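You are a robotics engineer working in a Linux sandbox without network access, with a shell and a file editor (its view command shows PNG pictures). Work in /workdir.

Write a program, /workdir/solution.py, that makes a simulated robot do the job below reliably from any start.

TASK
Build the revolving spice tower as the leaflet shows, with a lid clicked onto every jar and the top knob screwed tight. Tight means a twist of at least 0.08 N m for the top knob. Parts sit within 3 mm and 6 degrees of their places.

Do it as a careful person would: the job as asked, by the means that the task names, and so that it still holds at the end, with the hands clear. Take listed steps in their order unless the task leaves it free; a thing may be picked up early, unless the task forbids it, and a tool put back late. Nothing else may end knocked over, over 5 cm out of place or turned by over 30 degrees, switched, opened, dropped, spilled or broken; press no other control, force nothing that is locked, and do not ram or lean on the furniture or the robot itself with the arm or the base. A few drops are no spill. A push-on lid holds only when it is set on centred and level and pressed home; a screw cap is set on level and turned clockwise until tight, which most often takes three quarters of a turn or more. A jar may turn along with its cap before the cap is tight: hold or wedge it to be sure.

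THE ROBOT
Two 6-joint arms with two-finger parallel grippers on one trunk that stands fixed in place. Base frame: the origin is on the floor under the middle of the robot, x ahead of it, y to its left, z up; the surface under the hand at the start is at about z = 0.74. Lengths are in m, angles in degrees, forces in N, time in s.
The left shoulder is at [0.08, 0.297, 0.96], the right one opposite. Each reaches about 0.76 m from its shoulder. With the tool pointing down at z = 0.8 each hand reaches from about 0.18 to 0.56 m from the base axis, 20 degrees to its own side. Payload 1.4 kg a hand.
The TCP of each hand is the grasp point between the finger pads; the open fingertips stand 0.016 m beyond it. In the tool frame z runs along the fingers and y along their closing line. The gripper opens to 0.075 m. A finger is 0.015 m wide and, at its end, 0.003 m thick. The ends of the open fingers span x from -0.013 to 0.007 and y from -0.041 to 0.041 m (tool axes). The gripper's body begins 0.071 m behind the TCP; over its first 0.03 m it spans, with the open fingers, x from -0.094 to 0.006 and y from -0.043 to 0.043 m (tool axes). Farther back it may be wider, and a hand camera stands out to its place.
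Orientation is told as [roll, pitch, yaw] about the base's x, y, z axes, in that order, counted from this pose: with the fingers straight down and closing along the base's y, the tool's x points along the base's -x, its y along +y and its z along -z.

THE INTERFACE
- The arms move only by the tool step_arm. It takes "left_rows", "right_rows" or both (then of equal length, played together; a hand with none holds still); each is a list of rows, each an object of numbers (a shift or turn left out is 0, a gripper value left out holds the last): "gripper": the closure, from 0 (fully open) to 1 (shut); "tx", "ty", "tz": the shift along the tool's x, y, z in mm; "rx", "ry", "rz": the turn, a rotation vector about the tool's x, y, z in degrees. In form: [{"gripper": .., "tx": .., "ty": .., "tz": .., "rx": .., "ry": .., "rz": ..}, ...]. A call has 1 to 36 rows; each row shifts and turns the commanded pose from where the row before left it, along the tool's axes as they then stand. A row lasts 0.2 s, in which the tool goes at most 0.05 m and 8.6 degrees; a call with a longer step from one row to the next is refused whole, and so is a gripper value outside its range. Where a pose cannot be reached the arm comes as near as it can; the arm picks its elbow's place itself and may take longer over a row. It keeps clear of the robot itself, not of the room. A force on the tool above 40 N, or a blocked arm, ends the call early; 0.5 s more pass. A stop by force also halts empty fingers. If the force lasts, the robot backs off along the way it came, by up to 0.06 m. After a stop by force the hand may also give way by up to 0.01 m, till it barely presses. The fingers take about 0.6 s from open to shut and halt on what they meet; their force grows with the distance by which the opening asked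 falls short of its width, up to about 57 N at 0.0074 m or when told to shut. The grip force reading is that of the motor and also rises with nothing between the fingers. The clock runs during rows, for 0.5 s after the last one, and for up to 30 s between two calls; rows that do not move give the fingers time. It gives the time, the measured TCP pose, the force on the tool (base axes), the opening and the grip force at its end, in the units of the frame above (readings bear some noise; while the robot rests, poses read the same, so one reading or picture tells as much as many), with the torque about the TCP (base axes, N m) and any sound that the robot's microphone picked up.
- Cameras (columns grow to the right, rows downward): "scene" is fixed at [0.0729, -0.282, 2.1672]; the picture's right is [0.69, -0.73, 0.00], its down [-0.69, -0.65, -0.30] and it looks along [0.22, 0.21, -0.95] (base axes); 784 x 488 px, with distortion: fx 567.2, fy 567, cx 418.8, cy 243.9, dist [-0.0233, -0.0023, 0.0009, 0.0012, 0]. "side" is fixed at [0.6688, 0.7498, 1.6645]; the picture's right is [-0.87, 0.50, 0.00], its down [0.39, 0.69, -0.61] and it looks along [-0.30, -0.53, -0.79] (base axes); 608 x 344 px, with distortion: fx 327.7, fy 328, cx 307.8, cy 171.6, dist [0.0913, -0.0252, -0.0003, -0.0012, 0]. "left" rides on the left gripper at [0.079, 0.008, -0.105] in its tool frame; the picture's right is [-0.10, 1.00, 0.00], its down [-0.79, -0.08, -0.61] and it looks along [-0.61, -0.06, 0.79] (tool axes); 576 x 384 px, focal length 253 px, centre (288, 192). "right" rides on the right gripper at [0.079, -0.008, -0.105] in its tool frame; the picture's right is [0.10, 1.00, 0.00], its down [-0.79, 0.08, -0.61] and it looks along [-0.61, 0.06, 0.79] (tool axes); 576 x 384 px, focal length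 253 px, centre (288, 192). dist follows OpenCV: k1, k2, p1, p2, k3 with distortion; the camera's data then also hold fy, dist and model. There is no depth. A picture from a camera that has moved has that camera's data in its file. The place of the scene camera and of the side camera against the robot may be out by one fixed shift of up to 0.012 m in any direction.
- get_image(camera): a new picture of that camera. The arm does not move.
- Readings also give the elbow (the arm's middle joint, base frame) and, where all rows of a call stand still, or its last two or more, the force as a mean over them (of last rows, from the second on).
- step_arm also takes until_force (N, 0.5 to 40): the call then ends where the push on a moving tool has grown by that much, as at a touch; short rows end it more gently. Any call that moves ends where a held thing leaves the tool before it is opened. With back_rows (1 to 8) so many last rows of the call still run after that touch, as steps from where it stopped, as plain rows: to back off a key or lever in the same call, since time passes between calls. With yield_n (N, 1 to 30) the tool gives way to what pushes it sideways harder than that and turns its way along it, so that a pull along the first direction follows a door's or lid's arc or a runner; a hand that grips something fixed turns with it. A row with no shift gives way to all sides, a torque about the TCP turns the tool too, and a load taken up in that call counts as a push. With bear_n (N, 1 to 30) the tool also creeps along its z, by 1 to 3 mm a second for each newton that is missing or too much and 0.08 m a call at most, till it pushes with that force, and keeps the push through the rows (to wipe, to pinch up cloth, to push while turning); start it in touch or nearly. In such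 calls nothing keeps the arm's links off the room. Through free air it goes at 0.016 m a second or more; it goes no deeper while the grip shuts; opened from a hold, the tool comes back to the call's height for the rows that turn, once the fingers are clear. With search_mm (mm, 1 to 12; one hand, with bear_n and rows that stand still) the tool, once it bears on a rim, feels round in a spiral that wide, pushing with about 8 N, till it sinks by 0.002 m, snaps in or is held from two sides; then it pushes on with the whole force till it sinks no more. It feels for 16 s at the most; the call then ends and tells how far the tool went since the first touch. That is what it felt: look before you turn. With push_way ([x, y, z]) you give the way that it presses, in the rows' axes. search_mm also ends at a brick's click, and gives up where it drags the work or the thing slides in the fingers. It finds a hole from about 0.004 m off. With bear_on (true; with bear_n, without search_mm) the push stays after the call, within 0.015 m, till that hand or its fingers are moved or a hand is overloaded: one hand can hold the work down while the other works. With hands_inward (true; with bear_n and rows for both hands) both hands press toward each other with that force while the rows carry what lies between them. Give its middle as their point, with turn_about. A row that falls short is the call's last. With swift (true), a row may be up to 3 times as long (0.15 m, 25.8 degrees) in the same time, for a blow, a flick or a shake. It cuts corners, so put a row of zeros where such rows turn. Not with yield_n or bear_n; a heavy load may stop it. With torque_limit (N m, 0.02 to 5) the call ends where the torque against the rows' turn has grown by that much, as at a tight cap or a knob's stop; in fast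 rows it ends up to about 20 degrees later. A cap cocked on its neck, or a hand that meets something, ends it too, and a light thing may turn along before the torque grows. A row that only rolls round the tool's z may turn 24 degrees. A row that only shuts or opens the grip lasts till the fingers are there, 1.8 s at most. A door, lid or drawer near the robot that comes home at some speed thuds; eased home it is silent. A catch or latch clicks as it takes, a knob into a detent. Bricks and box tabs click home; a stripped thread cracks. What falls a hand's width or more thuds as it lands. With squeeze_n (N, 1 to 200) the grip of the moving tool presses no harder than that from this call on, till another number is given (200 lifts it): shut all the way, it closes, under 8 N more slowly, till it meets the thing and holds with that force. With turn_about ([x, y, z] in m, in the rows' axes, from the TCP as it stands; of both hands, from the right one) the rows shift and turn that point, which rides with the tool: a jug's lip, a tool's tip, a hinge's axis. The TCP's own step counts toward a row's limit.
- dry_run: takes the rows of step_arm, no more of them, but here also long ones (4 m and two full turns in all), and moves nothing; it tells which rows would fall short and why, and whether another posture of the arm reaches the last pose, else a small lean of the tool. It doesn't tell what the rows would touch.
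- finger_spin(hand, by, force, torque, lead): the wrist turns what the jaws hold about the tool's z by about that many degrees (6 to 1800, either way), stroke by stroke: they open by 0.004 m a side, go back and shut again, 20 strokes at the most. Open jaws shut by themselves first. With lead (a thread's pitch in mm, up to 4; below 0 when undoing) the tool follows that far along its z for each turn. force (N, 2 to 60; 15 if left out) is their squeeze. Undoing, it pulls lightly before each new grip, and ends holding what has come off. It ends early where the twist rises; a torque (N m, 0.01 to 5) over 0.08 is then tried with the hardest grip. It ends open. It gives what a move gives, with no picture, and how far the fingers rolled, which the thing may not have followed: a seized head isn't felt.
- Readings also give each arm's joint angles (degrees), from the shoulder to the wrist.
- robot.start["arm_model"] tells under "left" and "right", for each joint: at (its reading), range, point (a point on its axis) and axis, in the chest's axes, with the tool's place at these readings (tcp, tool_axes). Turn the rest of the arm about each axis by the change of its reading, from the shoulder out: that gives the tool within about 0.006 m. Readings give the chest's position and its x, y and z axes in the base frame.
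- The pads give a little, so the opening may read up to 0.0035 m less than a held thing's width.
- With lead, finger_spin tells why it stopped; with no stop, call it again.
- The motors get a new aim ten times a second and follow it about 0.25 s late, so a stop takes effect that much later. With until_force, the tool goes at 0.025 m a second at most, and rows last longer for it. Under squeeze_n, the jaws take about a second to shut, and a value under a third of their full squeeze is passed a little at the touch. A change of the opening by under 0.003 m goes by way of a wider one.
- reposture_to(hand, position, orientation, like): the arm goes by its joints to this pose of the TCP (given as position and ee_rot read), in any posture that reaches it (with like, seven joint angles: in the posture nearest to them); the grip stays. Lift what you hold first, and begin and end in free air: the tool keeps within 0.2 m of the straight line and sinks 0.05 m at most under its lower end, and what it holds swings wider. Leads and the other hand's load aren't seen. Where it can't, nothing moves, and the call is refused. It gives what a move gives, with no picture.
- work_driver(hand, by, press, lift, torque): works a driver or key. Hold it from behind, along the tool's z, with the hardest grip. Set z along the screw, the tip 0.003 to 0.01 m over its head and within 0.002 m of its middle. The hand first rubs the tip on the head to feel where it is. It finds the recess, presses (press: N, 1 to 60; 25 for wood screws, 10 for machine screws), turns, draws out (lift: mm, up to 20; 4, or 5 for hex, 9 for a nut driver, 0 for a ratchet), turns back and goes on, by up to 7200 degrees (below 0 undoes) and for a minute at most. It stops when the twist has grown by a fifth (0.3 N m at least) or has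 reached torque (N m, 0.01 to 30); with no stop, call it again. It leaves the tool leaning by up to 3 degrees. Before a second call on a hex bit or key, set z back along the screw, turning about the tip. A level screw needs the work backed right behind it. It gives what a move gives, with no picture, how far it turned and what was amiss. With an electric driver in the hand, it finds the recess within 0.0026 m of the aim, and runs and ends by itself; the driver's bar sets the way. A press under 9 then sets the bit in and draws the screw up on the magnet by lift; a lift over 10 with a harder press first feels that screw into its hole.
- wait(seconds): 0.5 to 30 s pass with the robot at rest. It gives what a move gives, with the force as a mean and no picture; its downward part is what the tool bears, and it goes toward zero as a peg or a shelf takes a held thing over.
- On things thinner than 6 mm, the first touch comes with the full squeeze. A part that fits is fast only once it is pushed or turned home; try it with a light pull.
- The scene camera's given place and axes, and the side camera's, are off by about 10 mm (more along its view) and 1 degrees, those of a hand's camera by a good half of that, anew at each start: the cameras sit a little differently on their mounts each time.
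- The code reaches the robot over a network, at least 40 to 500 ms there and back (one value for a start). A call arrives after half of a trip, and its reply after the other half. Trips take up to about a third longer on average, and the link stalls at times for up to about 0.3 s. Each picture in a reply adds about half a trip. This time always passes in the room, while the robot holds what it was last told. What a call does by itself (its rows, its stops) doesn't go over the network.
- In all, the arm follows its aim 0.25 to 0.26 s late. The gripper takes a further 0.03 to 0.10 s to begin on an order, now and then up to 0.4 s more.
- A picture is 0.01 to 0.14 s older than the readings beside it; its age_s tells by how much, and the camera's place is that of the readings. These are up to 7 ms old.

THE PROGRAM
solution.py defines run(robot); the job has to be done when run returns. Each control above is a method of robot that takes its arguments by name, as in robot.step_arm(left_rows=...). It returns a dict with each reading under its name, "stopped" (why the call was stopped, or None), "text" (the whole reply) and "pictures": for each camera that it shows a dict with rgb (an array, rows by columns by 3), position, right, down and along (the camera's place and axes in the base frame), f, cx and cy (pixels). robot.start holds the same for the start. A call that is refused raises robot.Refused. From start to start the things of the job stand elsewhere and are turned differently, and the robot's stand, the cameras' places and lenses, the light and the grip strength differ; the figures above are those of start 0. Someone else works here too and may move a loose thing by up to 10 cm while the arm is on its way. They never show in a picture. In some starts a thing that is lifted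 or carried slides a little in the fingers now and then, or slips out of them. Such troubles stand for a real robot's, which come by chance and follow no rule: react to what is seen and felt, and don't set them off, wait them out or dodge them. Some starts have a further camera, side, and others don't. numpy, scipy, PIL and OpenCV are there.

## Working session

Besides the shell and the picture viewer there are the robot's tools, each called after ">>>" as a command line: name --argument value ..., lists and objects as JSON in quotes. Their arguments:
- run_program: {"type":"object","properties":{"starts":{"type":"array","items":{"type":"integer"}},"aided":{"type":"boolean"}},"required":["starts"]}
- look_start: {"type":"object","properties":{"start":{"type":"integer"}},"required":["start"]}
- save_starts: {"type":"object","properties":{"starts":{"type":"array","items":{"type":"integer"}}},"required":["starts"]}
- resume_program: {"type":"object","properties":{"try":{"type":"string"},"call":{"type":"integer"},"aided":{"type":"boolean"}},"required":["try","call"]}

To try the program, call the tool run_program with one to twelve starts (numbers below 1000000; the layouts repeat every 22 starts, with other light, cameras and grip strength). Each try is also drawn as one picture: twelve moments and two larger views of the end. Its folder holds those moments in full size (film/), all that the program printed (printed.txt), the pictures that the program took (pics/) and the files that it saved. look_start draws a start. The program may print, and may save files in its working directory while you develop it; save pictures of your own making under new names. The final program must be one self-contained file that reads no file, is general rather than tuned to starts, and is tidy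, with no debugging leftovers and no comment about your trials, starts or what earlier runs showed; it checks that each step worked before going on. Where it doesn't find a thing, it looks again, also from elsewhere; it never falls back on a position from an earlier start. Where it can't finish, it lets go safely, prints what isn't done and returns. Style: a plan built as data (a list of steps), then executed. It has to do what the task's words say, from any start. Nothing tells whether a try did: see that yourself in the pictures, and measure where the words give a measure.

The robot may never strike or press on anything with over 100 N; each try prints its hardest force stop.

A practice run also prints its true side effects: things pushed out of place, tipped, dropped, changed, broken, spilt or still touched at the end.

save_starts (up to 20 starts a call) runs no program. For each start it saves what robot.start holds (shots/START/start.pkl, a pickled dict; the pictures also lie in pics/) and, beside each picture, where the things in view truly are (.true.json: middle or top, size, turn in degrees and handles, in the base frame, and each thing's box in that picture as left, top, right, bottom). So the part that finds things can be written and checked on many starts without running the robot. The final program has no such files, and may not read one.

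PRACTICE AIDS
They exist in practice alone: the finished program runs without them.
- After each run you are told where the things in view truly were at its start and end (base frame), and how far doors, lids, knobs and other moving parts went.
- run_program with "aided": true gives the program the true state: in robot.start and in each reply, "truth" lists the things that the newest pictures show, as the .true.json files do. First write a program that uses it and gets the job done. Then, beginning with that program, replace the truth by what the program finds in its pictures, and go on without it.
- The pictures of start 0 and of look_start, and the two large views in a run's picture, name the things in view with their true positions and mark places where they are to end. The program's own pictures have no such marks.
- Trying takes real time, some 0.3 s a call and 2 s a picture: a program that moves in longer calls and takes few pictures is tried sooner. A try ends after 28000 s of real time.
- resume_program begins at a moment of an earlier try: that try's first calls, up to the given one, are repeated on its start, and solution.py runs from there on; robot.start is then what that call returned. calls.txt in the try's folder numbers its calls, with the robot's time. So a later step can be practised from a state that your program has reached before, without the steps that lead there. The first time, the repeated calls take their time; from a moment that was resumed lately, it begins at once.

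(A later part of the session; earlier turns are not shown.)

```bash
cd /workdir; cat src/bench.py src/tower.py
```

```text
# ---------------------------------------------------------------- the bench and what lies on it

# Places to look at: ahead of the mat's middle, to the arm's own side, and the turn of the view in degrees.
SURVEY = ((-0.18, 0.46, 20), (0.02, 0.48, -20), (0.2, 0.38, 10), (0.12, 0.18, -20),
          (-0.02, 0.25, 25), (-0.19, 0.27, -20), (-0.19, 0.06, 15), (0.02, 0.0, 0))
TOWER_ROOM = Shape("room for the tower", "brown", 0, [(0, 0, 130, 0, 0, 180)])


def sight_axes(arm, ray, steepness=1.0):
    """Axes of which x and y cross a line of sight, y as the fingers close; a small steepness lays x flatter."""
    closing = arm.T[:3, 1]
    depth = unit(np.cross(np.cross(closing, ray) * (1, 1, steepness), closing))
    return np.c_[np.cross(closing, depth), closing, depth]


class Bench:
    """The two arms, and what they know of the things before them."""

    def __init__(self, robot):
        self.link = Link(robot)
        self.arms = {hand: Arm(self.link, hand) for hand in SIDE}
        self.parts, self.traces = [], []
        self.site = self.overhead = self.out = None

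    def space(self, *without):
        return Space(self.site, [part for part in self.parts if part not in without])

    def loose(self, shape=None):
        held = [arm.held for arm in self.arms.values()]
        return [part for part in self.parts if part.seat is None and part not in held and shape in (None, part.shape)]

    @property
    def holder(self):
        return next((arm for arm in self.arms.values() if arm.held), None)

    def lack(self, shape):
        return shape.count - sum(part.shape is shape for part in self.parts)

    def missing(self):
        return [shape for shape in SHAPES for _ in range(self.lack(shape))]

    def forget(self, part):
        """Gives a part up as lost, and notes where to look for it first."""
        DEBUG("FORGET", part.shape.name, part.place)
        self.parts.remove(part)
        self.traces.append(part.place)

    @staticmethod
    def rest(arm):
        side = SIDE[arm.hand]
        return solve_joints(arm.hand, tool_pose((0.12, 0.56 * side, 1.0), math.radians(75) * side, math.radians(10)))

    def go(self, arm, q, space=None):
        """Takes an arm, with what it holds, to these joint angles; the other one makes way first."""
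        if self.out not in (None, arm):
            self.park()
        self.out = arm
        arm.travel((space or self.space(arm.held)).route(arm, q, laden_balls(arm)))

    def park(self, space=None):
        if self.out:
            self.go(self.out, self.rest(self.out), space)
            self.out.synchronise()
            self.out = None

    def look(self, arm):
        view = arm.look()
        arm.calibration.cover_hand(view, arm.gap + 0.008 * bool(arm.held))
        if arm.held:
            arm.held.T = arm.T @ arm.hold
        return view

    def look_down(self):
        picture = self.link.picture("scene")
        view = View("scene", picture, wood_gains([np.float32(picture["rgb"])]))
        view.T = (self.overhead or view).T
        return view

    def tour(self, arm, space, sights):
        """The hand's views of these places, each given with the turn from which it is seen."""
        views = []
        for place, turn in sights:
            if (q := viewpoint(arm, space, place, math.radians(turn) * SIDE[arm.hand])) is not None:
                self.go(arm, q, space)
                views.append(arm.look())
        return views

    @staticmethod
    def round_trip(arm, mat):
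        return [(apply(mat.T, (ahead, aside * SIDE[arm.hand], 0)), turn) for ahead, aside, turn in SURVEY]

    def survey(self):
        """Looks the bench over from both hands, calibrates the arms on what they see and finds the parts."""
        for arm in self.arms.values():
            arm.follow(np.linspace(arm.q, self.rest(arm), 20)[1:])
            arm.synchronise(0.02)
        overhead = self.look_down()
        mat = find_mat(overhead)
        if mat is None:
            raise Trouble("the mat is not to be seen")
        space, views = Space(Site(overhead, mat), [Part(TOWER_ROOM, mat.T)]), [overhead]
        for arm in self.arms.values():
            own = self.tour(arm, space, self.round_trip(arm, mat))
            self.park(space)
            arm.gains = wood_gains([view.image for view in own])
            arm.calibration.fit_mount(own)
            for view in own:
                view.image *= arm.gains
                view.T = arm.calibration.tool(view.q, view.drive) @ arm.calibration.mount
                arm.calibration.cover_hand(view, FULL_GAP)
            views += own
        survey = Survey(views, {hand: arm.calibration for hand, arm in self.arms.items()}, mat)
        survey.begin(overhead)
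        self.site, self.overhead = Site(overhead, mat), overhead
        for view in views:
            self.site.cover_leaflet(view)
        self.parts = find_parts(self.site, views, self.missing())
        S = survey.polish({part: self.site.slack(part) for part in self.parts}, (4, 3, 2.5))
        DEBUG("survey", len(views), len(self.parts), np.median(np.abs(np.concatenate([s.misses()[0] for s in S]))))

    def search(self, *doubted):
        """Looks for the missing parts, and for more of the doubted shapes: where they last were, or else all over."""
        views, traces, self.traces = [], self.traces, []
        for arm in sorted(self.arms.values(), key=lambda arm: arm is not self.out):
            sights = [(np.r_[place[:2] + shift, MAT_Z], turn) for place in traces if place[1] * SIDE[arm.hand] > 0
                      for shift, turn in (((0.03, 0), 30), ((-0.07, 0), 0), ((0.03, 0), -30))]
            if sights or not traces:
                arm.fingers(FULL_GAP)
                for view in self.tour(arm, self.space(), sights or self.round_trip(arm, self.site.mat)):
                    arm.calibration.cover_hand(view, FULL_GAP)
                    views.append(view)
        self.park()
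        views.append(self.look_down())
        for view in views:
            self.site.cover_leaflet(view)
        KEEP(self, views)
        for part in self.loose():
            near = [view for view in best_views(views, part.middle) if np.linalg.norm(view.eye - part.middle) < 0.45]
            if len(near) > 1 and match(part, near, self.parts, level_shifts(0.003, MM)).max() < FAINT:
                DEBUG("not confirmed", part.shape.name, part.place)
                self.parts.remove(part)
        found = find_parts(self.site, views, [*self.missing(), *doubted], self.parts)
        self.parts += found
        DEBUG("search", len(views), [(p.shape.name, p.place.round(3).tolist(), p.axis.round(2).tolist()) for p in found], [s.name for s in self.missing()])

    def see_loose(self, arm, part):
        """Corrects a part's pose by a close view, or gives the part up where the view does not show it."""
        view, others = self.look(arm), self.space(part).parts
        DUMP(self, "loose", view, part=self.parts.index(part))
        axes, line = sight_axes(arm, part.middle - view.eye, 0.15), np.arange(-7, 8) * MM
        guesses, scores = [Part(part.shape.dulled(), T) for T in (part.T, *part.rivals)], []
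        for guess in guesses:
            slide_to_match(guess, [view], others, grid(line, line, [0]) @ axes.T)
            if len(part.shape.pockets) or abs(guess.axis[2]) < 0.7:
                fit_pose(guess, [view], others, (0.001, 0.001, FIRM, FIRM, FIRM, 0.05))
            score = fit_pose(guess, [view], others, (0.002, 0.002, FIRM, FIRM, FIRM, FIRM), frame=pose(axes, guess.place))
            scores.append(score - 0.05 * guess.upside_down)
        best = np.argmax(scores)
        DEBUG("hover", part.shape.name, scores[best], (difference(guesses[best].T, part.T)[:3] @ level_axes(arm.T) * 1e3).round(1), *["%.2f@%.2f" % (s, g.axis[2]) for s, g in zip(scores, guesses) if part.rivals])
        if scores[0] < 0.55: SNAP(view, [guesses[best]], "hover")
        if scores[best] < FAINT:
            self.forget(part)
            raise Trouble(f"the {part.shape.name} is no longer where it was")
        part.T, part.rivals = guesses[best].T, []
        if best:
            raise Trouble(f"the {part.shape.name} lies otherwise than it seemed to")

    def see_held(self, arm):
        """Measures how the held part sits in the fingers; it may have slid or swung between them.

        Only a tall part's sides tell how far it is from the camera.
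        """
        view, part = self.look(arm), Part(arm.held.shape.dulled(shaded=True), arm.held.T)
        DUMP(self, "held", view)
        tall = part.shape.height > 0.04
        axes, pads, others = sight_axes(arm, part.middle - view.eye), apply(arm.T, PAD), self.space(arm.held).parts
        slides, guesses = grid(np.arange(-14, 14.1, 0.7), [0], np.arange(-12, 13, 2)) * MM, []
        doubt = np.abs(slides) @ (8, 0, 10 if tall else 40) + (np.abs(slides) > 0.0041) @ (0.1, 0, 0.15)
        for swing in np.radians(np.arange(-60, 61, 3)):
            T = turned(part.T, pads, axes[:, 1] * swing)
            scores = match(Part(part.shape, T), [view], others, slides @ axes.T) - doubt
            guesses.append((scores.max() - 0.25 * bool(swing) - 0.12 * abs(swing), 0.02 if swing else 0.0015,
                            shifted(T, axes @ slides[scores.argmax()])))
        _, play, part.T = max(guesses, key=lambda guess: guess[0])
        slack = (0.001, 0.0005, 0.001 if tall else 0.0001, 0.003, play, 0.003)
        score = fit_pose(part, [view], others, slack, frame=pose(axes, pads))
        DEBUG("held", score, (d := difference(part.T, arm.held.T).reshape(2, 3) @ level_axes(arm.T) * [[1e3], [57.3]]).ravel().round(1)[[0, 2, 4]], ERR(self, part, arm))
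        if np.abs(d).max() > 3 or score < .4: SNAP(view, [part], "slid")
        arm.held.T, arm.hold = part.T, inverse(arm.T) @ part.T
        return view

    def free_spots(self, part, count):
        """Level places, well apart, where there is most room to put a part down."""
        mat, space = self.site.mat, self.space(part)
        spots = apply(mat.T, grid(np.arange(-0.27, 0.13, 0.02), np.arange(-0.5, 0.51, 0.02), [0]))
        spots[:, 2] = self.site.ground(spots)
        size = max(part.shape.radius, part.shape.height / 2)
        spots = spots[(np.abs(mat.depth(spots)) > size + 0.02) & (self.site.inside_table(spots) > size + 0.05)]
        room = np.min([np.linalg.norm((spots - middle)[:, :2], axis=1) - min(extent, 0.08)
                       for middle, extent in zip(space.middles, space.sizes)], 0) - size
        liking = np.minimum(room, 0.07) + 0.01 * (spots[:, 2] == MAT_Z) - 0.03 * np.hypot(spots[:, 0] - 0.4, spots[:, 1] / 2)
        chosen = []
        for spot in spots[room > 0.012][np.argsort(-liking[room > 0.012])]:
            if len(chosen) < count and all(np.linalg.norm(spot - other) > 0.07 for other in chosen):
                chosen.append(spot)
        return chosen

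# ---------------------------------------------------------------- the tower

POCKET_FLOOR, POCKET_DEPTH, LID_DEPTH = 0.004, 0.011, 0.0075
ROD_SHOULDER, ROD_TOP = 0.168, 0.178
ROD_SEATS = {LARGE_CAROUSEL: 0.018, SPACER: 0.048, SMALL_CAROUSEL: 0.103, KNOB: ROD_SHOULDER}
JARS = {LARGE_LID: LARGE_JAR, SMALL_LID: SMALL_JAR}


class Tower:
    """What is built so far, taken as one body that turns with its top carousel."""

    def __init__(self, bench):
        self.bench, self.confirmed = bench, False

    def built(self, *shapes):
        return [part for part in self.bench.parts if part.seat is not None and (not shapes or part.shape in shapes)]

    @property
    def foot(self):
        return self.built(FOOT)[0]

    @property
    def tier(self):
        return max(self.built(FOOT, LARGE_CAROUSEL, SMALL_CAROUSEL), key=lambda part: part.seat[2, 3])

    @property
    def riders(self):
        """The jars and lids of the top carousel."""
        floor = self.tier.seat[2, 3]
        return [part for part in self.built(*JARS, *JARS.values()) if part.seat[2, 3] > floor]

    def found(self):
        """Takes the foot, where it stands, for the tower's first part."""
        if self.bench.missing():
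            self.bench.search()
        if not self.bench.loose(FOOT):
            raise Trouble("the foot is not to be seen")
        self.bench.loose(FOOT)[0].seat = np.eye(4)

    def stand(self, T):
        for part in self.built():
            part.T = T @ part.seat

    def add(self, part, seat):
        """Books a part as built in; a carousel keeps the turn that it has."""
        spin = upright(inverse(self.foot.T) @ part.T)[:3, :3] if len(part.shape.pockets) else seat[:3, :3]
        part.seat = pose(spin, seat[:3, 3])
        self.stand(self.foot.T)
        self.confirmed = False

    def free_seats(self, shape):
        """The poses on the foot where such a part is still wanted; off the rod, x points to the rod."""
        if shape in ROD_SEATS:
            return [pose(None, UP * ROD_SEATS[shape])]
        if shape in JARS:
            seats = [shifted(jar.seat, UP * (jar.shape.height - LID_DEPTH)) for jar in self.built(JARS[shape])]
        else:
            seats = [self.tier.seat @ pose(rot_z(math.atan2(-y, -x)), (x, y, POCKET_FLOOR))
                     for x, y in self.tier.shape.pockets[:, :2]]
        return [seat for seat in seats if all(np.abs(seat - part.seat)[:3, 3].max() > 0.01 for part in self.built(shape))]

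    def angle(self, place, arm):
        """The angle about the rod from where an arm's shoulder is to a place."""
        x, y, _ = place - self.foot.place
        return wrapped(math.atan2(-y, -x) - bearing(arm.hand, self.foot.place))

    def nearest_seat(self, shape, arm):
        """The free seat that faces an arm most, and the turn of the carousel that it still needs, if any."""
        turn, seat = min(((-self.angle(apply(self.foot.T, seat[:3, 3]), arm), seat) for seat in self.free_seats(shape)),
                         key=lambda option: abs(option[0]))
        return seat, turn if self.riders and shape not in ROD_SEATS and abs(turn) > math.radians(20) else 0.0

    def likeness(self, view, parts, shifts=np.zeros((1, 3))):
        weights = [math.sqrt(len(open_edges(view, part, self.bench.parts)[0])) + 1e-6 for part in parts]
        return np.average([match(part, [view], self.bench.parts, shifts) for part in parts], 0, weights)

    def see(self, view, span=0.009, swing=12):
        """Corrects the tower's place and turn by a view, if that shows it plainly, and tells whether it does.

        It is sought within span metres and swing degrees; the bare rod tells only how far aside it stands.
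        """
        DUMP(self.bench, "tower", view)
        foot, before, others = self.foot, self.foot.T, self.bench.parts
        borne = [part for part in (self.tier, *self.riders) if part is not foot]
        broad = sum((np.hypot(*(apply(part.seat, open_edges(view, part, others)[0])[:, :2].T)) > 0.02).sum()
                    for part in (foot, *borne)) > 60
        turning = broad and bool(borne)
        axes = rot_z(math.atan2(*(foot.place - view.eye)[1::-1]))
        shifts = np.unique(level_shifts(span, max(0.0015, span / 40)) * (broad, 1, 1), axis=0) @ axes.T
        level = pose(upright(foot.T)[:3, :3], (*self.tier.place[:2], self.bench.site.ground(foot.place)))
        guesses = []
        for turn in np.radians(np.arange(-swing, swing + 1, 4) if turning else [0]):
            self.stand(level @ pose(rot_z(turn)))
            scores = self.likeness(view, [foot, *borne], shifts) - 0.03 * np.linalg.norm(shifts, axis=1) / span
            guesses.append((scores.max() - 0.05 * abs(turn), shifted(foot.T, shifts[scores.argmax()])))
        self.stand(max(guesses, key=lambda guess: guess[0])[1])
        slack = (0.003, 0.003, 0.001, 0.003, 0.003, 0.1 if turning else FIRM) if broad else (FIRM, 0.003, 0.001, FIRM, FIRM, FIRM)
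        fit_pose(foot, [view], others, slack, (5, 4, 3, 2.5), pose(axes, self.tier.place), borne)
        self.stand(foot.T)
        score = self.likeness(view, [foot, *borne])[0]
        DEBUG("tower" if broad else "rod", score, (difference(foot.T, before).reshape(2, 3) @ axes * [[1e3], [57.3]]).ravel().round(1)[[0, 1, 2, 5]])
        if score < .45: SNAP(view, [foot, *borne], "tower")
        if score < FAINT:
            self.stand(before)
        return score >= FAINT

    def confirm(self, view):
        """Makes sure of the tower's place by a view or, failing that, from overhead with the arms out of the way."""
        if not self.see(view) and not self.confirmed:
            self.bench.park()
            view = self.bench.look_down()
            self.see(view, 0.12, 0)
            self.see(view, swing=44)
            self.confirmed = True
            raise Trouble("the tower did not show where it was")

    def check(self, part, view, felt):
        """Gives up a part that does not show in its seat, unless it was felt there and turns up nowhere else."""
        bench, rises = self.bench, range(-2, 10 if part.shape is KNOB else 5)
        score = match(part, [view], bench.parts, grid([-1, 0, 1], [-1, 0, 1], rises) * MM).max()
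        DEBUG("placed", part.shape.name, score, felt)
        SNAP(view, [part], "placed " + part.shape.name)
        if score > (FAINT if felt else PLAIN):
            return
        if felt:
            bench.traces.append(part.place)
            bench.search(part.shape)
            if bench.lack(part.shape) >= 0:
                return
        bench.forget(part)
        raise Trouble(f"the {part.shape.name} has not stayed in its place")

    def sweep(self, arm, turn, extra):
        """The stop for shut fingertips that lead the top carousel round by its plate, between two pockets."""
        tier, back = self.tier, pose(None, (-0.025, 0, 0.04))
        tips = [Grasp(shifted(tip.T, (0.011 - tier.shape.radius, 0, POCKET_FLOOR)))
                for tip in touches() if abs(tip.T[2, 1]) < 0.01 and tip.T[0, 2] > 0.45]
        turns = [pose(rot_z(angle)) for angle in np.linspace(0, turn, 3 + int(abs(turn) / 0.1))]
        return Stop(arm, self.bench.space(tier, *self.riders), tier.T, tips, [(0, T) for T in (back, *turns, turns[-1] @ back)],
                    np.where(np.abs(np.cos(2 * SPIN_ANGLES)) > 0.01, np.inf, extra))

    def revolve(self, turn):
        """Turns the top carousel by this angle, or by as much of it as one sweep can."""
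        bench = self.bench
        swings = {float(np.clip(turn, -limit, limit)) for limit in np.radians([110, 60, 35])}
        reach = easiest([self.sweep(arm, swing, 0.6 * (arm is not bench.out) - 2 * abs(swing))
                         for arm in bench.arms.values() for swing in swings])
        if reach is None:
            raise Trouble("no arm can turn the carousel")
        arm, (above, *poses, clear) = reach.arm, reach.poses
        DEBUG("revolve", arm.hand, math.degrees(turn), math.degrees(difference(poses[-1], poses[0])[5]), LEAN(above))
        bench.go(arm, arm.joints(above))
        arm.fingers(FULL_GAP)
        before = self.foot.T
        self.confirm(bench.look(arm))
        arm.fingers(0)
        poses = [shifted(T, self.foot.place - before[:3, 3]) for T in poses]
        arm.glide(poses[0], 0.005)
        arm.follow([arm.joints(T) for T in (poses[0], *poses)], down=2)
        DEBUG("swept", (difference(arm.T, poses[-1])[:3] @ level_axes(arm.T) * 1e3).round(1))
        arm.bear()
        self.stand(poses[-1] @ inverse(poses[0]) @ self.foot.T)
        arm.glide(clear)
        arm.fingers(FULL_GAP)
        self.see(bench.look(arm), swing=32)
```

```bash
cd /workdir; cat src/handling.py; cat dev/dbg.py dev/main.py
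```

```text
# ---------------------------------------------------------------- taking parts up and putting them down

WEIGHTS = {LARGE_CAROUSEL: 0.7, SMALL_CAROUSEL: 0.6, LARGE_JAR: 0.4, SMALL_JAR: 0.3}
FAR = 0.715


def pick(bench, part, reach):
    """Takes a part up, after a look that it is still there."""
    arm, expected = reach.arm, part.T
    bench.go(arm, arm.joints(reach.above))
    arm.fingers(reach.gap)
    bench.see_loose(arm, part)
    T = part.T @ inverse(expected) @ reach.T
    arm.descend(T, (0.003, 0.002))
    if LEAN(T) > 56: SNAP(bench.look(arm), [part], 'far')
    arm.hold = inverse(arm.T) @ part.T
    arm.hold[1, 3] = (inverse(T) @ part.T)[1, 3]
    arm.fingers(0)
    arm.held, arm.width = part, reach.grasp.width
    DEBUG("grip", arm.gap * 1e3, arm.width * 1e3)
    if not holds(arm):
        SNAP(bench.look(arm), [part], 'missed')
        arm.mishaps.append(T)
        arm.fingers(reach.gap)
        arm.glide(reach.above)
        lose(bench, arm)
        raise Trouble(f"the fingers missed the {part.shape.name}")
    arm.lag.carry(WEIGHTS.get(part.shape, 0.1))
    arm.glide(reach.above)
    bench.see_held(arm)


def holds(arm):
    return -0.0055 < arm.gap - arm.width < 0.004


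def lose(bench, arm):
    bench.forget(arm.held)
    arm.held = None
    arm.lag.carry(0)


def let_go(reach):
    """Opens the fingers without a jerk and draws them off upward."""
    arm = reach.arm
    arm.held.T, arm.held = arm.T @ arm.hold, None
    arm.lag.carry(0)
    with contextlib.suppress(Trouble):
        arm.bear()
    arm.fingers(reach.gap)
    arm.glide(shifted(arm.T, np.minimum((reach.above - reach.T)[:3, 3], 0.058)), 0.01)


def present_grasp(arm):
    return [Grasp(headed(inverse(arm.hold)), arm.width)]


def put_down(bench, reach):
    """Rests the held part on the bench."""
    arm, part = reach.arm, reach.arm.held
    bench.go(arm, arm.joints(reach.above))
    bench.see_held(arm)
    T = reach.place @ present_grasp(arm)[0].T
    arm.descend(shifted(T, UP * 0.004), (0.005, 0.004))
    arm.feel(arm.T, shifted(T, -UP * 0.0015), 0.002)
    let_go(reach)
    shift = (part.middle - Part(part.shape, reach.place).middle) * (1, 1, 0)
    spin = upright(inverse(reach.place) @ part.T)[:3, :3]
    part.T = shifted(reach.place @ pose(spin), shift)
    bench.see_loose(arm, part)


def resting_poses(bench, part, lying):
    """Poses in which a part may wait on the bench: standing, upside down if it is so now and, if asked, on its side."""
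    spots, shape = bench.free_spots(part, 14), part.shape
    poses = [pose(None, spot) for spot in spots]
    if part.upside_down:
        poses += [T @ shape.flip for T in poses]
    if lying:
        turns = [rot_z(angle) @ rot_y(math.pi / 2) for angle in np.radians(np.arange(0, 360, 30))]
        poses += [pose(R, spot + UP * shape.radius - R[:, 2] * shape.height / 2) for spot in spots[:8] for R in turns]
    return poses


def put_aside(bench, arm):
    """Rests the held part wherever that is easiest."""
    part = arm.held
    for lying in (False, True):
        if reach := easiest([Stop(arm, bench.space(part), place, present_grasp(arm), straight_up(part.shape))
                             for place in resting_poses(bench, part, lying)]):
            return put_down(bench, reach)
    raise Trouble(f"there is no place to put the {part.shape.name} down")


def berth(tower, arm, part, way, options, may_turn):
    """The seat on the tower that is next for a part, as the carousel will stand by then, and the stop there."""
    seat, turn = tower.nearest_seat(part.shape, arm)
    foot = tower.foot.T @ pose(rot_z(turn * may_turn))
    space = Space(tower.bench.site, [other for other in tower.bench.loose() if other is not part]
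                  + [Part(other.shape, foot @ other.seat) for other in tower.built()])
    flat = np.array([[grasp.T[2, 2] > -0.58] for grasp in options])
    extra = 0 if part.shape in ROD_SEATS else 3 * SPIN_ANGLES ** 2 + 1.0 * bool(turn * may_turn) + 4 * flat
    return seat, Stop(arm, space, foot @ seat, options, way, extra)


def plan_carries(bench, part, T, goal, with_rests):
    space, up, options = bench.space(part), straight_up(part.shape), grasps(part.shape)
    by_pocket = np.array([abs(grasp.T[0, 3]) > 0.03 for grasp in options])
    off_pocket = np.where(np.outer(by_pocket, np.abs(np.sin(2 * SPIN_ANGLES)) > 0.01), np.inf, 0)
    overhang = np.array([[apply(grasp.T, PAD)[2] - part.shape.height / 2] for grasp in options]) * math.hypot(*T[:2, 2])
    places = resting_poses(bench, part, part.axis[2] < 0.7) if with_rests else []
    stops = [[Stop(arm, space, T, options, up, off_pocket + (overhang / 0.012) ** 2),
              *(Stop(arm, space, place, options, up, 1.0 - place[2, 2]) for place in places),
              goal(arm, part, options)] for arm in bench.arms.values()]
    return cheapest_carries(list(zip(*stops)))


def lay_ready(bench, shape, goal):
    """Moves a part of this shape about till one carry brings it to a goal; gives it, and the reach that takes it.

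    goal makes the last stop for an arm, a part and its grasps.
    """
    for _ in range(10):
        if (bench.traces and bench.missing()) or not bench.loose(shape):
            bench.search()
        if not bench.loose(shape):
            raise Trouble(f"a {shape.name} is not to be seen")
        for part in bench.loose(shape):
            bench.site.settle(part)
        for with_rests in (False, True):
            plans = [(*plan, part, T) for part in bench.loose(shape) for T in part.readings()
                     if (plan := plan_carries(bench, part, T, goal, with_rests))]
            if plans and min(plan[0] for plan in plans) < 7.5:
                break
        if not plans:
            draw_near(bench, bench.loose(shape)[0])
            continue
        cost, carries, part, part.T = min(plans, key=lambda plan: plan[0] + 0.5 * (plan[1][0][0].arm is not bench.out))
        DEBUG("plan", shape.name, part.place, part.axis, cost, [(a.arm.hand, LEAN(a.grasp.T), LEAN(a.T), LEAN(b.T)) for a, b in carries])
        take, put = carries[0]
        if len(carries) == 1:
            return part, take
        pick(bench, part, take)
        put_down(bench, put)
    raise Trouble(f"no {shape.name} can be brought into a hand")


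def fetch(tower, shape, way):
    """Gets a part into a hand that can build it in, and turns its seat toward that hand."""
    def goal(arm, part, options):
        return berth(tower, arm, part, way, options, True)[1]

    for _ in range(6):
        part, take = lay_ready(tower.bench, shape, goal)
        if not (turn := tower.nearest_seat(shape, take.arm)[1]):
            pick(tower.bench, part, take)
            return take.arm
        tower.revolve(turn)
    raise Trouble("the carousel does not turn")


def touch(bench, part, stops):
    """Brings the shut fingers down at the easiest of these stops on a part."""
    if (reach := easiest(stops)) is None:
        raise Trouble(f"the {part.shape.name} is out of reach")
    DEBUG("touch", part.shape.name, reach.arm.hand, np.degrees(reach.arm.joints(reach.T)).round(), (apply(reach.T, (0, 0, .016)) - part.top) @ rot_z(bearing(reach.arm.hand, part.place)) * 1e3, math.degrees(math.acos(-reach.T[2, 2])), (reach.poses[1] - reach.T)[:3, 3] * 1e3)
    bench.go(reach.arm, reach.arm.joints(reach.above))
    reach.arm.fingers(0)
    reach.arm.descend(shifted(reach.T, UP * 0.002), (0.003, 0.003))
    return reach


def shoves(bench, arm, part):
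    """The stops for strokes that bring a part before an arm's shoulder and nearer, without running into anything."""
    options = hooks(part.shape, apply(arm.hold, part_balls(arm.held.shape)[:, :3]) if arm.held else FINGERTIPS)
    space, mat, radius, still = bench.space(part, arm.held), bench.site.mat, part.shape.radius, np.eye(4)
    slant, free, stops = np.array([[hook.cost] for hook in options]), True, []

    def remoteness(places):
        return np.linalg.norm((places - shoulder(arm.hand)) * (1, 1.5, 0), axis=-1)

    for length in (0.01, 0.02, 0.035, 0.05, 0.065):
        stroke = pose(None, (-length, 0, 0))
        ends = part.middle + (SPINS @ stroke)[:, :3, 3]
        free &= np.array([space.room(np.array([[*end, radius]])) > 0 for end in ends])
        free &= (mat.depth(ends) < 0.002 - radius) | (mat.depth(part.middle) > -0.8 * radius)
        gain = (remoteness(part.middle) - remoteness(ends)) * free
        way = [(0, still), (0, stroke), (UP * 0.03, stroke), (UP * 0.03, still)]
        stops.append(Stop(arm, space, pose(None, part.top), options, way,
                          slant + np.where(gain > 0.002, -3 * np.log(gain.clip(MM)), np.inf)))
    return stops


def take_rake(bench, arm):
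    """Takes the spacer tube by its end, in line with the fingers, to reach farther with it."""
    def goal(taker, tube, options):
        unfit = [[taker is not arm or grasp.T[2, 2] > -0.97 or grasp.T[2, 3] < 0.055] for grasp in options]
        aloft = pose(None, shoulder(taker.hand) + (0.33, 0, -0.07))
        return Stop(taker, Space(bench.site, []), aloft, options, straight_up(tube.shape), np.where(unfit, np.inf, 0))

    pick(bench, *lay_ready(bench, SPACER, goal))


def draw_near(bench, part):
    """Shoves a part that lies too far off toward the robot, and looks where it has got to."""
    arm = bench.arms["left" if part.place[1] > 0 else "right"]
    if part.shape in JARS and bench.loose(SPACER) and not easiest(shoves(bench, arm, part)):
        take_rake(bench, arm)
    start, end, clear, _ = touch(bench, part, shoves(bench, arm, part)).poses
    arm.mishaps.append(start)
    bench.forget(part)
    TRUTH(bench, "lid", near=part.place)
    arm.follow([arm.joints(start)] * 3, down=2)
    SNAP(bench.look(arm), [part], "drag")
    arm.follow(arm.line(start, end, 0.003), down=2)
    SNAP(bench.look(arm), [part], "drag")
    arm.bear()
    arm.glide(clear)
    TRUTH(bench, "lid", near=part.place)
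    if arm.held:
        put_aside(bench, arm)
    bench.search()


def gather_lids(bench):
    """Draws far yellow lids near while the spacer tube is still free to rake them with."""
    shoulders = [apply(arm.calibration.seat(*arm.calibration.values), shoulder(hand)) for hand, arm in bench.arms.items()]
    for _ in range(4):
        far = [lid for lid in bench.loose(SMALL_LID) if np.linalg.norm((lid.place - shoulders)[:, :2], axis=1).min() > FAR]
        if far:
            draw_near(bench, far[0])

import pickle, os, time, traceback
from PIL import Image
np.set_printoptions(precision=2, suppress=True, linewidth=200)
_B = []; CAP = [2700]
def DEBUG(*a):
    with open('log.txt', 'a') as f: print('%.0f' % _B[0].link.reply['t'] if _B else '', *[round(float(x),3) if isinstance(x,(float,np.floating)) else x for x in a], file=f)
def SAVE(bench, name, quiet=False, **more):
    st = dict(arms={h: dict(values=a.calibration.values, mount=a.calibration.mount, gains=a.gains, aim=a.aim, way=a.way, lag=a.lag.__dict__, command=a.command, width=a.width, hold=a.hold, held=bench.parts.index(a.held) if a.held else None) for h, a in bench.arms.items()},
              parts=[(p.shape.name, {k:v for k,v in p.__dict__.items() if k!='shape'}) for p in bench.parts], mat=bench.site.mat.T, site={k: v for k, v in bench.site.__dict__.items() if k != 'mat' and not (quiet and k == 'floor')},
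              out=bench.out.hand if bench.out else None, overhead=bench.overhead.T, t=bench.link.reply['t'], q=[a.q for a in bench.arms.values()], n=bench.link.robot.n, traces=bench.traces, **more)
    pickle.dump(st, open(name + '.pkl', 'wb')); quiet or DEBUG('=== saved', name, 'call', bench.link.robot.n)
def LOAD(bench, st):
    bench.site = Site.__new__(Site); bench.site.__dict__.update(st['site']); bench.site.mat = Mat(st['mat'])
    bench.parts = []; bench.traces = st.get('traces', [])
    for n, d in st['parts']:
        p = Part([s for s in SHAPES if s.name == n][0], None); p.__dict__.update(d); bench.parts.append(p)
    for h, d in st['arms'].items():
        a = bench.arms[h]; a.calibration.values, a.calibration.mount = d['values'], d['mount']
        a.gains, a.aim, a.way, a.hold, a.width = d['gains'], d['aim'], d['way'], d['hold'], d.get('width'); a.held = None if d['held'] is None else bench.parts[d['held']]
        a.lag.__dict__.update(d.get('lag', {})); a.command = d.get('command', chain(h, a.aim)[0])
    bench.out = bench.arms.get(st['out']); bench.overhead = View.__new__(View); bench.overhead.T = st['overhead']
def KEEP(bench, views):
    SAVE(bench, 'search%04.0f' % bench.link.reply['t'], views=[{**v.__dict__, 'image': v.image.astype(np.float16), 'free': v.free > .5} for v in views])
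def LAG(arm, before):
    with open('lag.pkl', 'ab') as f: pickle.dump((arm.hand, before, arm.q, arm.aim, arm.way, arm.held.shape.name if arm.held else None, arm.lag.values.copy()), f)
def LEAN(T):
    z = T[:3, 2] @ level_axes(T); return round(math.degrees(math.atan2(z[0], -z[2])))
class Counter:
    def __init__(self, robot): self.r = robot; self.n = 0; self.start = robot.start; self.Refused = robot.Refused; self.truth=None
    def __getattr__(self, k):
        def f(**kw):
            self.n += 1; r = getattr(self.r, k)(**kw)
            if r.get('t', 0) > CAP[0]: raise KeyError('time cap')
            self.truth = r.get('truth', self.truth)
            extra = {k: v for k, v in r.items() if k not in self.known and not k.startswith(('left', 'right', 'chest'))}
            if extra: DEBUG('EXTRA', extra)
            if k!='get_image' and not r['text'].startswith('t:'): DEBUG('TEXT', r['text'].split('\nt:')[0][:200])
            return r
        return f
    known = {'stops so far', 'taken', 'stopped', 'text', 't', 'truth', 'pictures'}
def TRUTH(bench, *names, near=None):
    bench.link.picture('scene')
    for t in bench.link.robot.truth or []:
        if any(n in t['name'] for n in names) and (near is None or np.linalg.norm(np.array(t['centre'][:2]) - near[:2]) < .1): DEBUG('  truth', t['name'], t['centre'], t['yaw'], t['tilt'], t['foot_top_z'])
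def SNAP(view, parts, name):
    o = cv2.resize(view.image.clip(0, 255).astype(np.uint8), None, fx=2, fy=2, interpolation=cv2.INTER_CUBIC)
    for p in parts:
        for w in view.project(apply(p.T, outline(p.shape, p.T, view, 4)[0])):
            w = np.clip(w * 2 + .5, -9999, 9999); cv2.circle(o, (int(w[0] * 16), int(w[1] * 16)), 12, (0, 255, 0), -1, cv2.LINE_AA, 4)
    Image.fromarray(o).save('s%04.0f_%s.jpg' % (_B[0].link.reply['t'], name.replace(' ', '_')), quality=88)
def DUMP(bench, kind, view, **more):
    if not DUMPING: return
    v = {**view.__dict__, 'image': cv2.imencode('.png', (view.image * .7).clip(0, 255).round().astype(np.uint8))[1], 'free': cv2.imencode('.png', (view.free > .5).astype(np.uint8))[1]}
    SAVE(bench, 'd%04.0f_%s' % (bench.link.reply['t'], kind), quiet=True, view=v, truth=bench.link.robot.truth, tool=bench.arms[view.camera].T if view.camera in bench.arms else None, **more)
DUMPING = True
def ERR(bench, part, arm):
    ts = [t for t in bench.link.robot.truth or [] if np.linalg.norm(np.array(t['centre']) - part.middle) < .02]
    if not ts: return ''
    t = min(ts, key=lambda t: np.linalg.norm(np.array(t['centre']) - part.middle))
    return 'err %s %.0f/%.0f' % (((np.array(t['centre']) - part.middle) @ level_axes(arm.T) * 1e3).round(), t['tilt'], math.degrees(math.acos(min(part.axis[2], 1))))

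def RESUME(b):
    import glob
    _B.append(b);t=b.link.reply['t']
    if t>1:
        for f in sorted(glob.glob('/workdir/runs/*/p*.pkl'),reverse=True):
            st=pickle.load(open(f,'rb'))
            if 'q' in st and abs(st['t']-t)<40 and np.abs(np.array(st['q'])-[a.q for a in b.arms.values()]).max()<.004: break
        else: raise ValueError('no state')
        LOAD(b,st);b.link.robot.n=st['n'];DEBUG('resumed',f,st['t'])
_run=run
def run(robot):
    if robot.start['t']>1: robot.start.setdefault('pictures',{}).update({h:robot.get_image(camera=h)['pictures'][h] for h in SIDE})
    try: _run(Counter(robot));DEBUG('END')
    except BaseException: DEBUG(traceback.format_exc())
```

```bash
cd /workdir; cat src/job.py; cat dev/ed.py
```

```text
# ---------------------------------------------------------------- fitting parts together

HOOK_TILT, HOOK_AHEAD = math.radians(12), 0.006
FIRST_TURN = math.radians(25)
TIGHT, MOMENT_DOUBT = 0.08, 0.12


class Fitting:
    """A held part above its seat. Places are told from the seat: ahead of the hand, to its left, and up."""

    def __init__(self, tower, arm, way):
        self.tower, self.bench, self.arm, self.part = tower, tower.bench, arm, arm.held
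        self.seat, stop = berth(tower, arm, self.part, way, present_grasp(arm), False)
        self.reach, self.clear = stop.reach(), way[-1][0][2]
        if self.reach is None:
            put_aside(self.bench, arm)
            raise Trouble(f"the {self.part.shape.name} cannot be built in as it is held")
        self.frame = inverse(tower.foot.T) @ self.reach.place
        self.bench.go(arm, arm.joints(self.reach.above))
        self.bench.link.sounds.clear()
        self.look()

    def look(self):
        view = self.bench.see_held(self.arm)
        if np.linalg.norm(difference(present_grasp(self.arm)[0].T, self.reach.grasp.T) * (1, 1, 1, 0.06, 0.06, 0.06)) > 0.006:
            raise Trouble(f"the {self.part.shape.name} has slid in the fingers")
        self.tower.confirm(view)
        SNAP(view, [self.tower.foot, *self.tower.riders, self.part], "above " + self.part.shape.name)

    def tool(self, ahead=0.0, up=0.0, tilt=0.0, spin=0.0):
        change = pose(rot_z(spin) @ rot_y(-tilt), (ahead, 0, up))
        return self.tower.foot.T @ self.frame @ change @ present_grasp(self.arm)[0].T

    @property
    def axes(self):
        return (self.tower.foot.T @ self.frame)[:3, :3]

    @property
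    def point(self):
        return apply(self.arm.T, self.arm.hold[:3, 3])

    @property
    def place(self):
        return apply(inverse(self.tower.foot.T @ self.frame), self.point)

    def withdraw(self):
        self.arm.bear()
        self.arm.feel(self.arm.T, shifted(self.arm.T, UP * max(self.clear - self.place[2], 0)), 0.005)

    def attempts(self, *offsets):
        """How far ahead to aim at each attempt; between two of them the part is lifted and looked at."""
        for count, offset in enumerate(offsets):
            if count:
                self.withdraw()
                self.look()
            yield offset * MM
        raise Trouble(f"the {self.part.shape.name} does not go into its place")

    def hook(self, offset, depth, tilt):
        """Dips the tilted part's low edge behind the rim, draws it back till it catches and so centres, and
        rights it. Tells how far it has then sunk below the rim.
        """
        arm, ahead = self.arm, HOOK_AHEAD + offset
        arm.glide(self.tool(ahead, depth + 0.022, tilt))
        slope = arm.rates(self.point)[2] @ arm.swinging(self.point, self.axes[:, 0])
        arm.descend(self.tool(ahead, depth + 0.001 + slope * HOOK_AHEAD, tilt), (0.004, 0.0025), arm.hold[:3, 3])
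        log = [round(slope, 2), ((self.place - UP * depth) * 1e3).round(1)]
        for _ in range(2):
            arm.bear(arm.swinging(self.point, self.axes @ ((offset - 0.008, 0, 0) - self.place)), 5)
            log.append(((self.place - UP * depth) * 1e3).round(1))
            if self.place[0] < offset + 0.001:
                break
        if abs(self.place[0] - offset + 0.001) > 0.0052:
            DEBUG("hook", *log, "no catch")
            return 0
        righted = self.tool(self.place[0] / 2, depth - 0.006)
        arm.follow(arm.line(arm.T, righted, 0.002), arm.swinging(self.point, -0.005 * self.axes[:, 0]))
        DEBUG("hook", *log, "->", ((self.place - UP * depth) * 1e3).round(1))
        return (depth - self.place[2]) * (np.linalg.norm(self.place[:2]) < 0.007)

    def finish(self, felt):
        """Lets go, and looks that the part has stayed in its place."""
        arm, part = self.arm, self.part
        part.fast = part.shape in JARS and self.bench.link.clicked
        try:
            let_go(self.reach)
        finally:
            self.tower.add(part, self.seat)
        view = self.bench.look(arm)
        if self.reach.above[2, 3] > arm.T[2, 3] + 0.02:
            arm.glide(self.reach.above, 0.012)
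        self.tower.see(view)
        self.tower.check(part, view, felt or part.fast)


def insert(fitting):
    """Stands a jar in its pocket."""
    arm = fitting.arm
    for offset in fitting.attempts(0, 0, -2, 2, 0):
        if fitting.hook(offset, POCKET_DEPTH, HOOK_TILT) > 0.0005:
            arm.feel(arm.T, shifted(arm.T, -UP * min(fitting.place[2] + 0.001, 0.009)), 0.0012, 0.0007)
            DEBUG("down", (fitting.place * 1e3).round(1))
            if fitting.place[2] < 0.0055:
                return


def set_on(fitting):
    """Sets a lid on its jar and presses it down."""
    for offset in fitting.attempts(-0.5, -2.5, 1.5, -4.5):
        if fitting.hook(offset, LID_DEPTH, -HOOK_TILT) > 0.0025 or fitting.bench.link.clicked:
            fitting.arm.press(fitting.point, (5, 10))
            return


def press_home(tower, lid):
    """Presses with the fingertips on the middle of a lid that has not clicked yet."""
    bench = tower.bench
    reach = touch(bench, lid, [Stop(arm, bench.space(lid), pose(None, lid.top), touches(), straight_up(lid.shape),
                                    0.6 * (arm is not bench.out)) for arm in bench.arms.values()])
    reach.arm.press(lid.top, (4, 10, 15, 20))
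    lid.fast = bench.link.clicked
    reach.arm.glide(reach.above)
    if not lid.fast:
        raise Trouble(f"the {lid.shape.name} has not clicked")


def thread(fitting):
    """Slips a part over the rod and slides it down to its seat."""
    arm, seat = fitting.arm, fitting.seat[2, 3]
    top, step = ROD_TOP - seat, ROD_SHOULDER - seat
    for offset in fitting.attempts(-1.5, -2, 0, -4, 2.5, -6.5):
        arm.descend(fitting.tool(offset, top + 0.004), (0.002, 0.003), arm.hold[:3, 3])
        arm.feel(fitting.tool(offset, top + 0.004), fitting.tool(offset, step + 0.002), 0.003)
        log = [((fitting.place - UP * step) * 1e3).round(1)]
        for sway in (0.001, 0.0013, 0.0016, 0.002):
            ahead, left, up = fitting.place
            if not step - 0.009 < up < top - 0.002 or math.hypot(ahead - offset, left) > 0.0045:
                break
            arm.feel(fitting.tool(offset, up), fitting.tool(offset, up - 0.01), 0.0008, sway)
            log.append(((fitting.place - UP * step) * 1e3).round(1))
        DEBUG("stud", *log)
        ahead, left, up = fitting.place
        if up < step - 0.006 and math.hypot(ahead - offset, left) < 0.0045:
            break
    arm.fingers(0, 5)
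    with contextlib.suppress(Trouble):
        for _ in range(10):
            arm.feel(fitting.tool(ahead / 2, up), fitting.tool(ahead / 2, max(up - 0.04, -0.002)), 0.004, 0.0008)
            before, up = up, fitting.place[2]
            if not 0.003 < up < before - 0.001:
                break
    DEBUG("slid", _, (fitting.place * 1e3).round(1))


def start_thread(fitting):
    """Sets the knob on the stud and gives it a first turn, till a light pull tells that the thread has caught."""
    arm, top = fitting.arm, ROD_TOP - ROD_SHOULDER
    for offset in fitting.attempts(2, 4, 0, 6, -2):
        arm.descend(fitting.tool(offset, top + 0.003), (0.0015, 0.003), arm.hold[:3, 3])
        for sink, sway in ((0.005, 0.001), (0.004, 0.0015), (0.004, 0.002)):
            up = fitting.place[2]
            arm.feel(fitting.tool(offset, up), fitting.tool(offset, up - sink), 0.0004, sway)
        arm.bear()
        ahead, _, up = fitting.place
        arm.follow(arm.line(fitting.tool(ahead, up), fitting.tool(ahead, up, spin=-FIRST_TURN), 0.005), down=2)
        for force in (0, 2, 3):
            arm.bear(arm.pushing(fitting.point, UP * force), 3)
        DEBUG("knob", offset * 1e3, round(up * 1e3, 1), (fitting.place * 1e3).round(1))
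        if fitting.place[2] < min(top + 0.002, up + 0.004):
            return


def knob_stroke(tower, knob):
    """The reach for as long a clockwise stroke on the knob as an arm can make."""
    place, options = shifted(knob.T, UP * 0.002), [grasp for grasp in grasps(KNOB) if grasp.cost < 1]
    bench, stops = tower.bench, []
    for arm, half in itertools.product(bench.arms.values(), np.radians([30, 45, 60])):
        turns = [pose(rot_z(angle)) for angle in np.linspace(half, -half, 5)]
        way = [(0, T) for T in turns] + [(UP * 0.04, turns[-1])]
        stops.append(Stop(arm, bench.space(knob, tower.foot), place, options, way, 0.6 * (arm is not bench.out) - 4 * half))
    if (reach := easiest(stops)) is None:
        raise Trouble("no arm can turn the top knob")
    return reach


def tighten(tower, knob):
    """Turns the knob down stroke by stroke, with a grip so light that it slips before the foot turns along.

    Each stroke begins with a short twist in a firm grip, which tells whether the knob is tight by now.
    """
    bench, reach = tower.bench, knob_stroke(tower, knob)
    arm, expected = reach.arm, knob.place
    bench.go(arm, arm.joints(reach.above))
    arm.fingers(reach.gap)
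    tower.confirm(bench.look(arm))
    first, *_, last, above = (shifted(T, knob.place - expected) for T in reach.poses)
    sweep = difference(first, last)[5]
    path = [arm.joints(turned(first, knob.place, -UP * angle)) for angle in np.linspace(0, sweep, round(sweep / 0.09))]

    def twist():
        """The least that the knob can have resisted a short twist with; where in doubt, a firmer grip tries again."""
        arm.follow(path[:2], down=3)
        if 0 < arm.moment[2] - MOMENT_DOUBT <= TIGHT:
            DEBUG("twist?", arm.moment[2])
            arm.fingers(0, 30)
            arm.follow(path[1:3], down=3)
        DEBUG("twist", arm.moment[2])
        return arm.moment[2] - MOMENT_DOUBT

    arm.glide(last)
    for _ in range(round(8 * math.tau / sweep)):
        arm.follow(path[::-1])
        arm.fingers(0, 18)
        gripped = abs(arm.gap - reach.grasp.width) < 0.003
        knob.fast = gripped and twist() > TIGHT
        if gripped and not knob.fast:
            arm.fingers(0, 4)
            arm.follow(path[2:], down=1.5)
        arm.bear()
        arm.fingers(reach.gap)
        if knob.fast or not gripped:
            break
    arm.glide(shifted(arm.T, (above - last)[:3, 3]))
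    TRUTH(bench, "foot")
    if not knob.fast:
        tower.check(knob, bench.look(arm), True)
        raise Trouble("the top knob is not tight")


def over_rod(shape):
    return [(0, np.eye(4)), (UP * (ROD_TOP + 0.022 - ROD_SEATS[shape]), np.eye(4))]


def over_rim(depth, tilt):
    return [(0, np.eye(4)), (UP * depth, pose(rot_y(-tilt), (HOOK_AHEAD, 0, 0))), (UP * (depth + 0.035), pose(rot_y(-tilt)))]


# ---------------------------------------------------------------- the job

# A step builds in every part of one shape: fit brings a held part along its way to its seat, fasten makes it
# fast, and first is done before a part is fetched.
Step = collections.namedtuple("Step", "text shape way fit fasten first", defaults=[None, None])

PLAN = [
    Step("slide the large carousel onto the rod", LARGE_CAROUSEL, over_rod(LARGE_CAROUSEL), thread),
    Step("stand the large jars in it", LARGE_JAR, over_rim(POCKET_DEPTH, HOOK_TILT), insert),
    Step("click the red lids on", LARGE_LID, over_rim(LID_DEPTH, -HOOK_TILT), set_on, press_home),
    Step("slide the spacer tube onto the rod", SPACER, over_rod(SPACER), thread, first=gather_lids),
    Step("slide the small carousel onto the rod", SMALL_CAROUSEL, over_rod(SMALL_CAROUSEL), thread),
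    Step("stand the small jars in it", SMALL_JAR, over_rim(POCKET_DEPTH, HOOK_TILT), insert),
    Step("click the yellow lids on", SMALL_LID, over_rim(LID_DEPTH, -HOOK_TILT), set_on, press_home),
    Step("screw the top knob tight", KNOB, [(0, pose(rot_z(-FIRST_TURN))), *over_rod(KNOB)], start_thread, tighten),
]
PATIENCE = 5


def done(tower, step):
    return sum(part.fast or not step.fasten for part in tower.built(step.shape)) == step.shape.count


def advance(tower, step):
    """Builds in one more part of a step, or makes one fast."""
    bench = tower.bench
    if not bench.parts:
        return bench.survey()
    if not tower.built(FOOT):
        return tower.found()
    SAVE(bench, "p%02d" % len(tower.built()) + "_" * os.path.exists("p%02d.pkl" % len(tower.built())))
    for part in tower.built(step.shape):
        if step.fasten and not part.fast:
            return step.fasten(tower, part)
    if step.first and not bench.holder:
        step.first(bench)
    fitting = Fitting(tower, bench.holder or fetch(tower, step.shape, step.way), step.way)
    try:
        step.fit(fitting)
    except Trouble:
        if holds(fitting.arm) and not bench.link.clicked:
            fitting.withdraw()
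            raise
        DEBUG("TROUBLE in fit", traceback.format_exc().splitlines()[-1])
        return fitting.finish(False)
    return fitting.finish(True)


def recover(bench, afresh):
    """Gives up a part that has left the fingers and, to begin afresh, puts down one that has not."""
    arm = bench.holder
    if arm and not holds(arm):
        arm.held.T = arm.T @ arm.hold
        lose(bench, arm)
    elif arm and afresh:
        put_aside(bench, arm)


def execute(tower, step):
    """Works at a step till it is done, or till too many attempts have failed."""
    failures, in_a_row = 0, 0
    while not done(tower, step):
        try:
            recover(tower.bench, in_a_row % 3 == 2)
            advance(tower, step)
            in_a_row = 0
        except (Trouble, ValueError) as trouble:
            DEBUG("TROUBLE", trouble, [f.name for f in traceback.extract_tb(trouble.__traceback__)][2:])
            failures, in_a_row = failures + 1, in_a_row + 1
            if in_a_row > PATIENCE or failures > 3 * PATIENCE:
                raise Trouble(trouble) from None


def stand_down(bench):
    """Puts down whatever is held and takes the hands clear of the work."""
    for _ in range(3):
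        with contextlib.suppress(Trouble):
            recover(bench, True)
            bench.park()
            return


def run(robot):
    bench = Bench(robot)
    tower = Tower(bench)
    RESUME(bench)
    try:
        for step in PLAN:
            execute(tower, step)
    except Trouble as trouble:
        print(f"Stopped, since {trouble}.")
    finally:
        stand_down(bench)
    left = [step.text for step in PLAN if not done(tower, step)]
    print("Not done: " + "; ".join(left) + "." if left else "The spice tower is built.")
def sub(f,*pairs):
    f=f if '/' in f else '/workdir/src/'+f+'.py';s=open(f).read()
    for a,b in pairs:
        assert s.count(a)==1,(f,s.count(a),a); s=s.replace(a,b)
    open(f,'w').write(s)
def span(f,a,b,new):
    f=f if '/' in f else '/workdir/src/'+f+'.py';s=open(f).read();assert s.count(a)==1,(f,s.count(a),a);i=s.index(a);j=s.index(b,i+1) if b else len(s)
    open(f,'w').write(s[:i]+new+s[j:])
```

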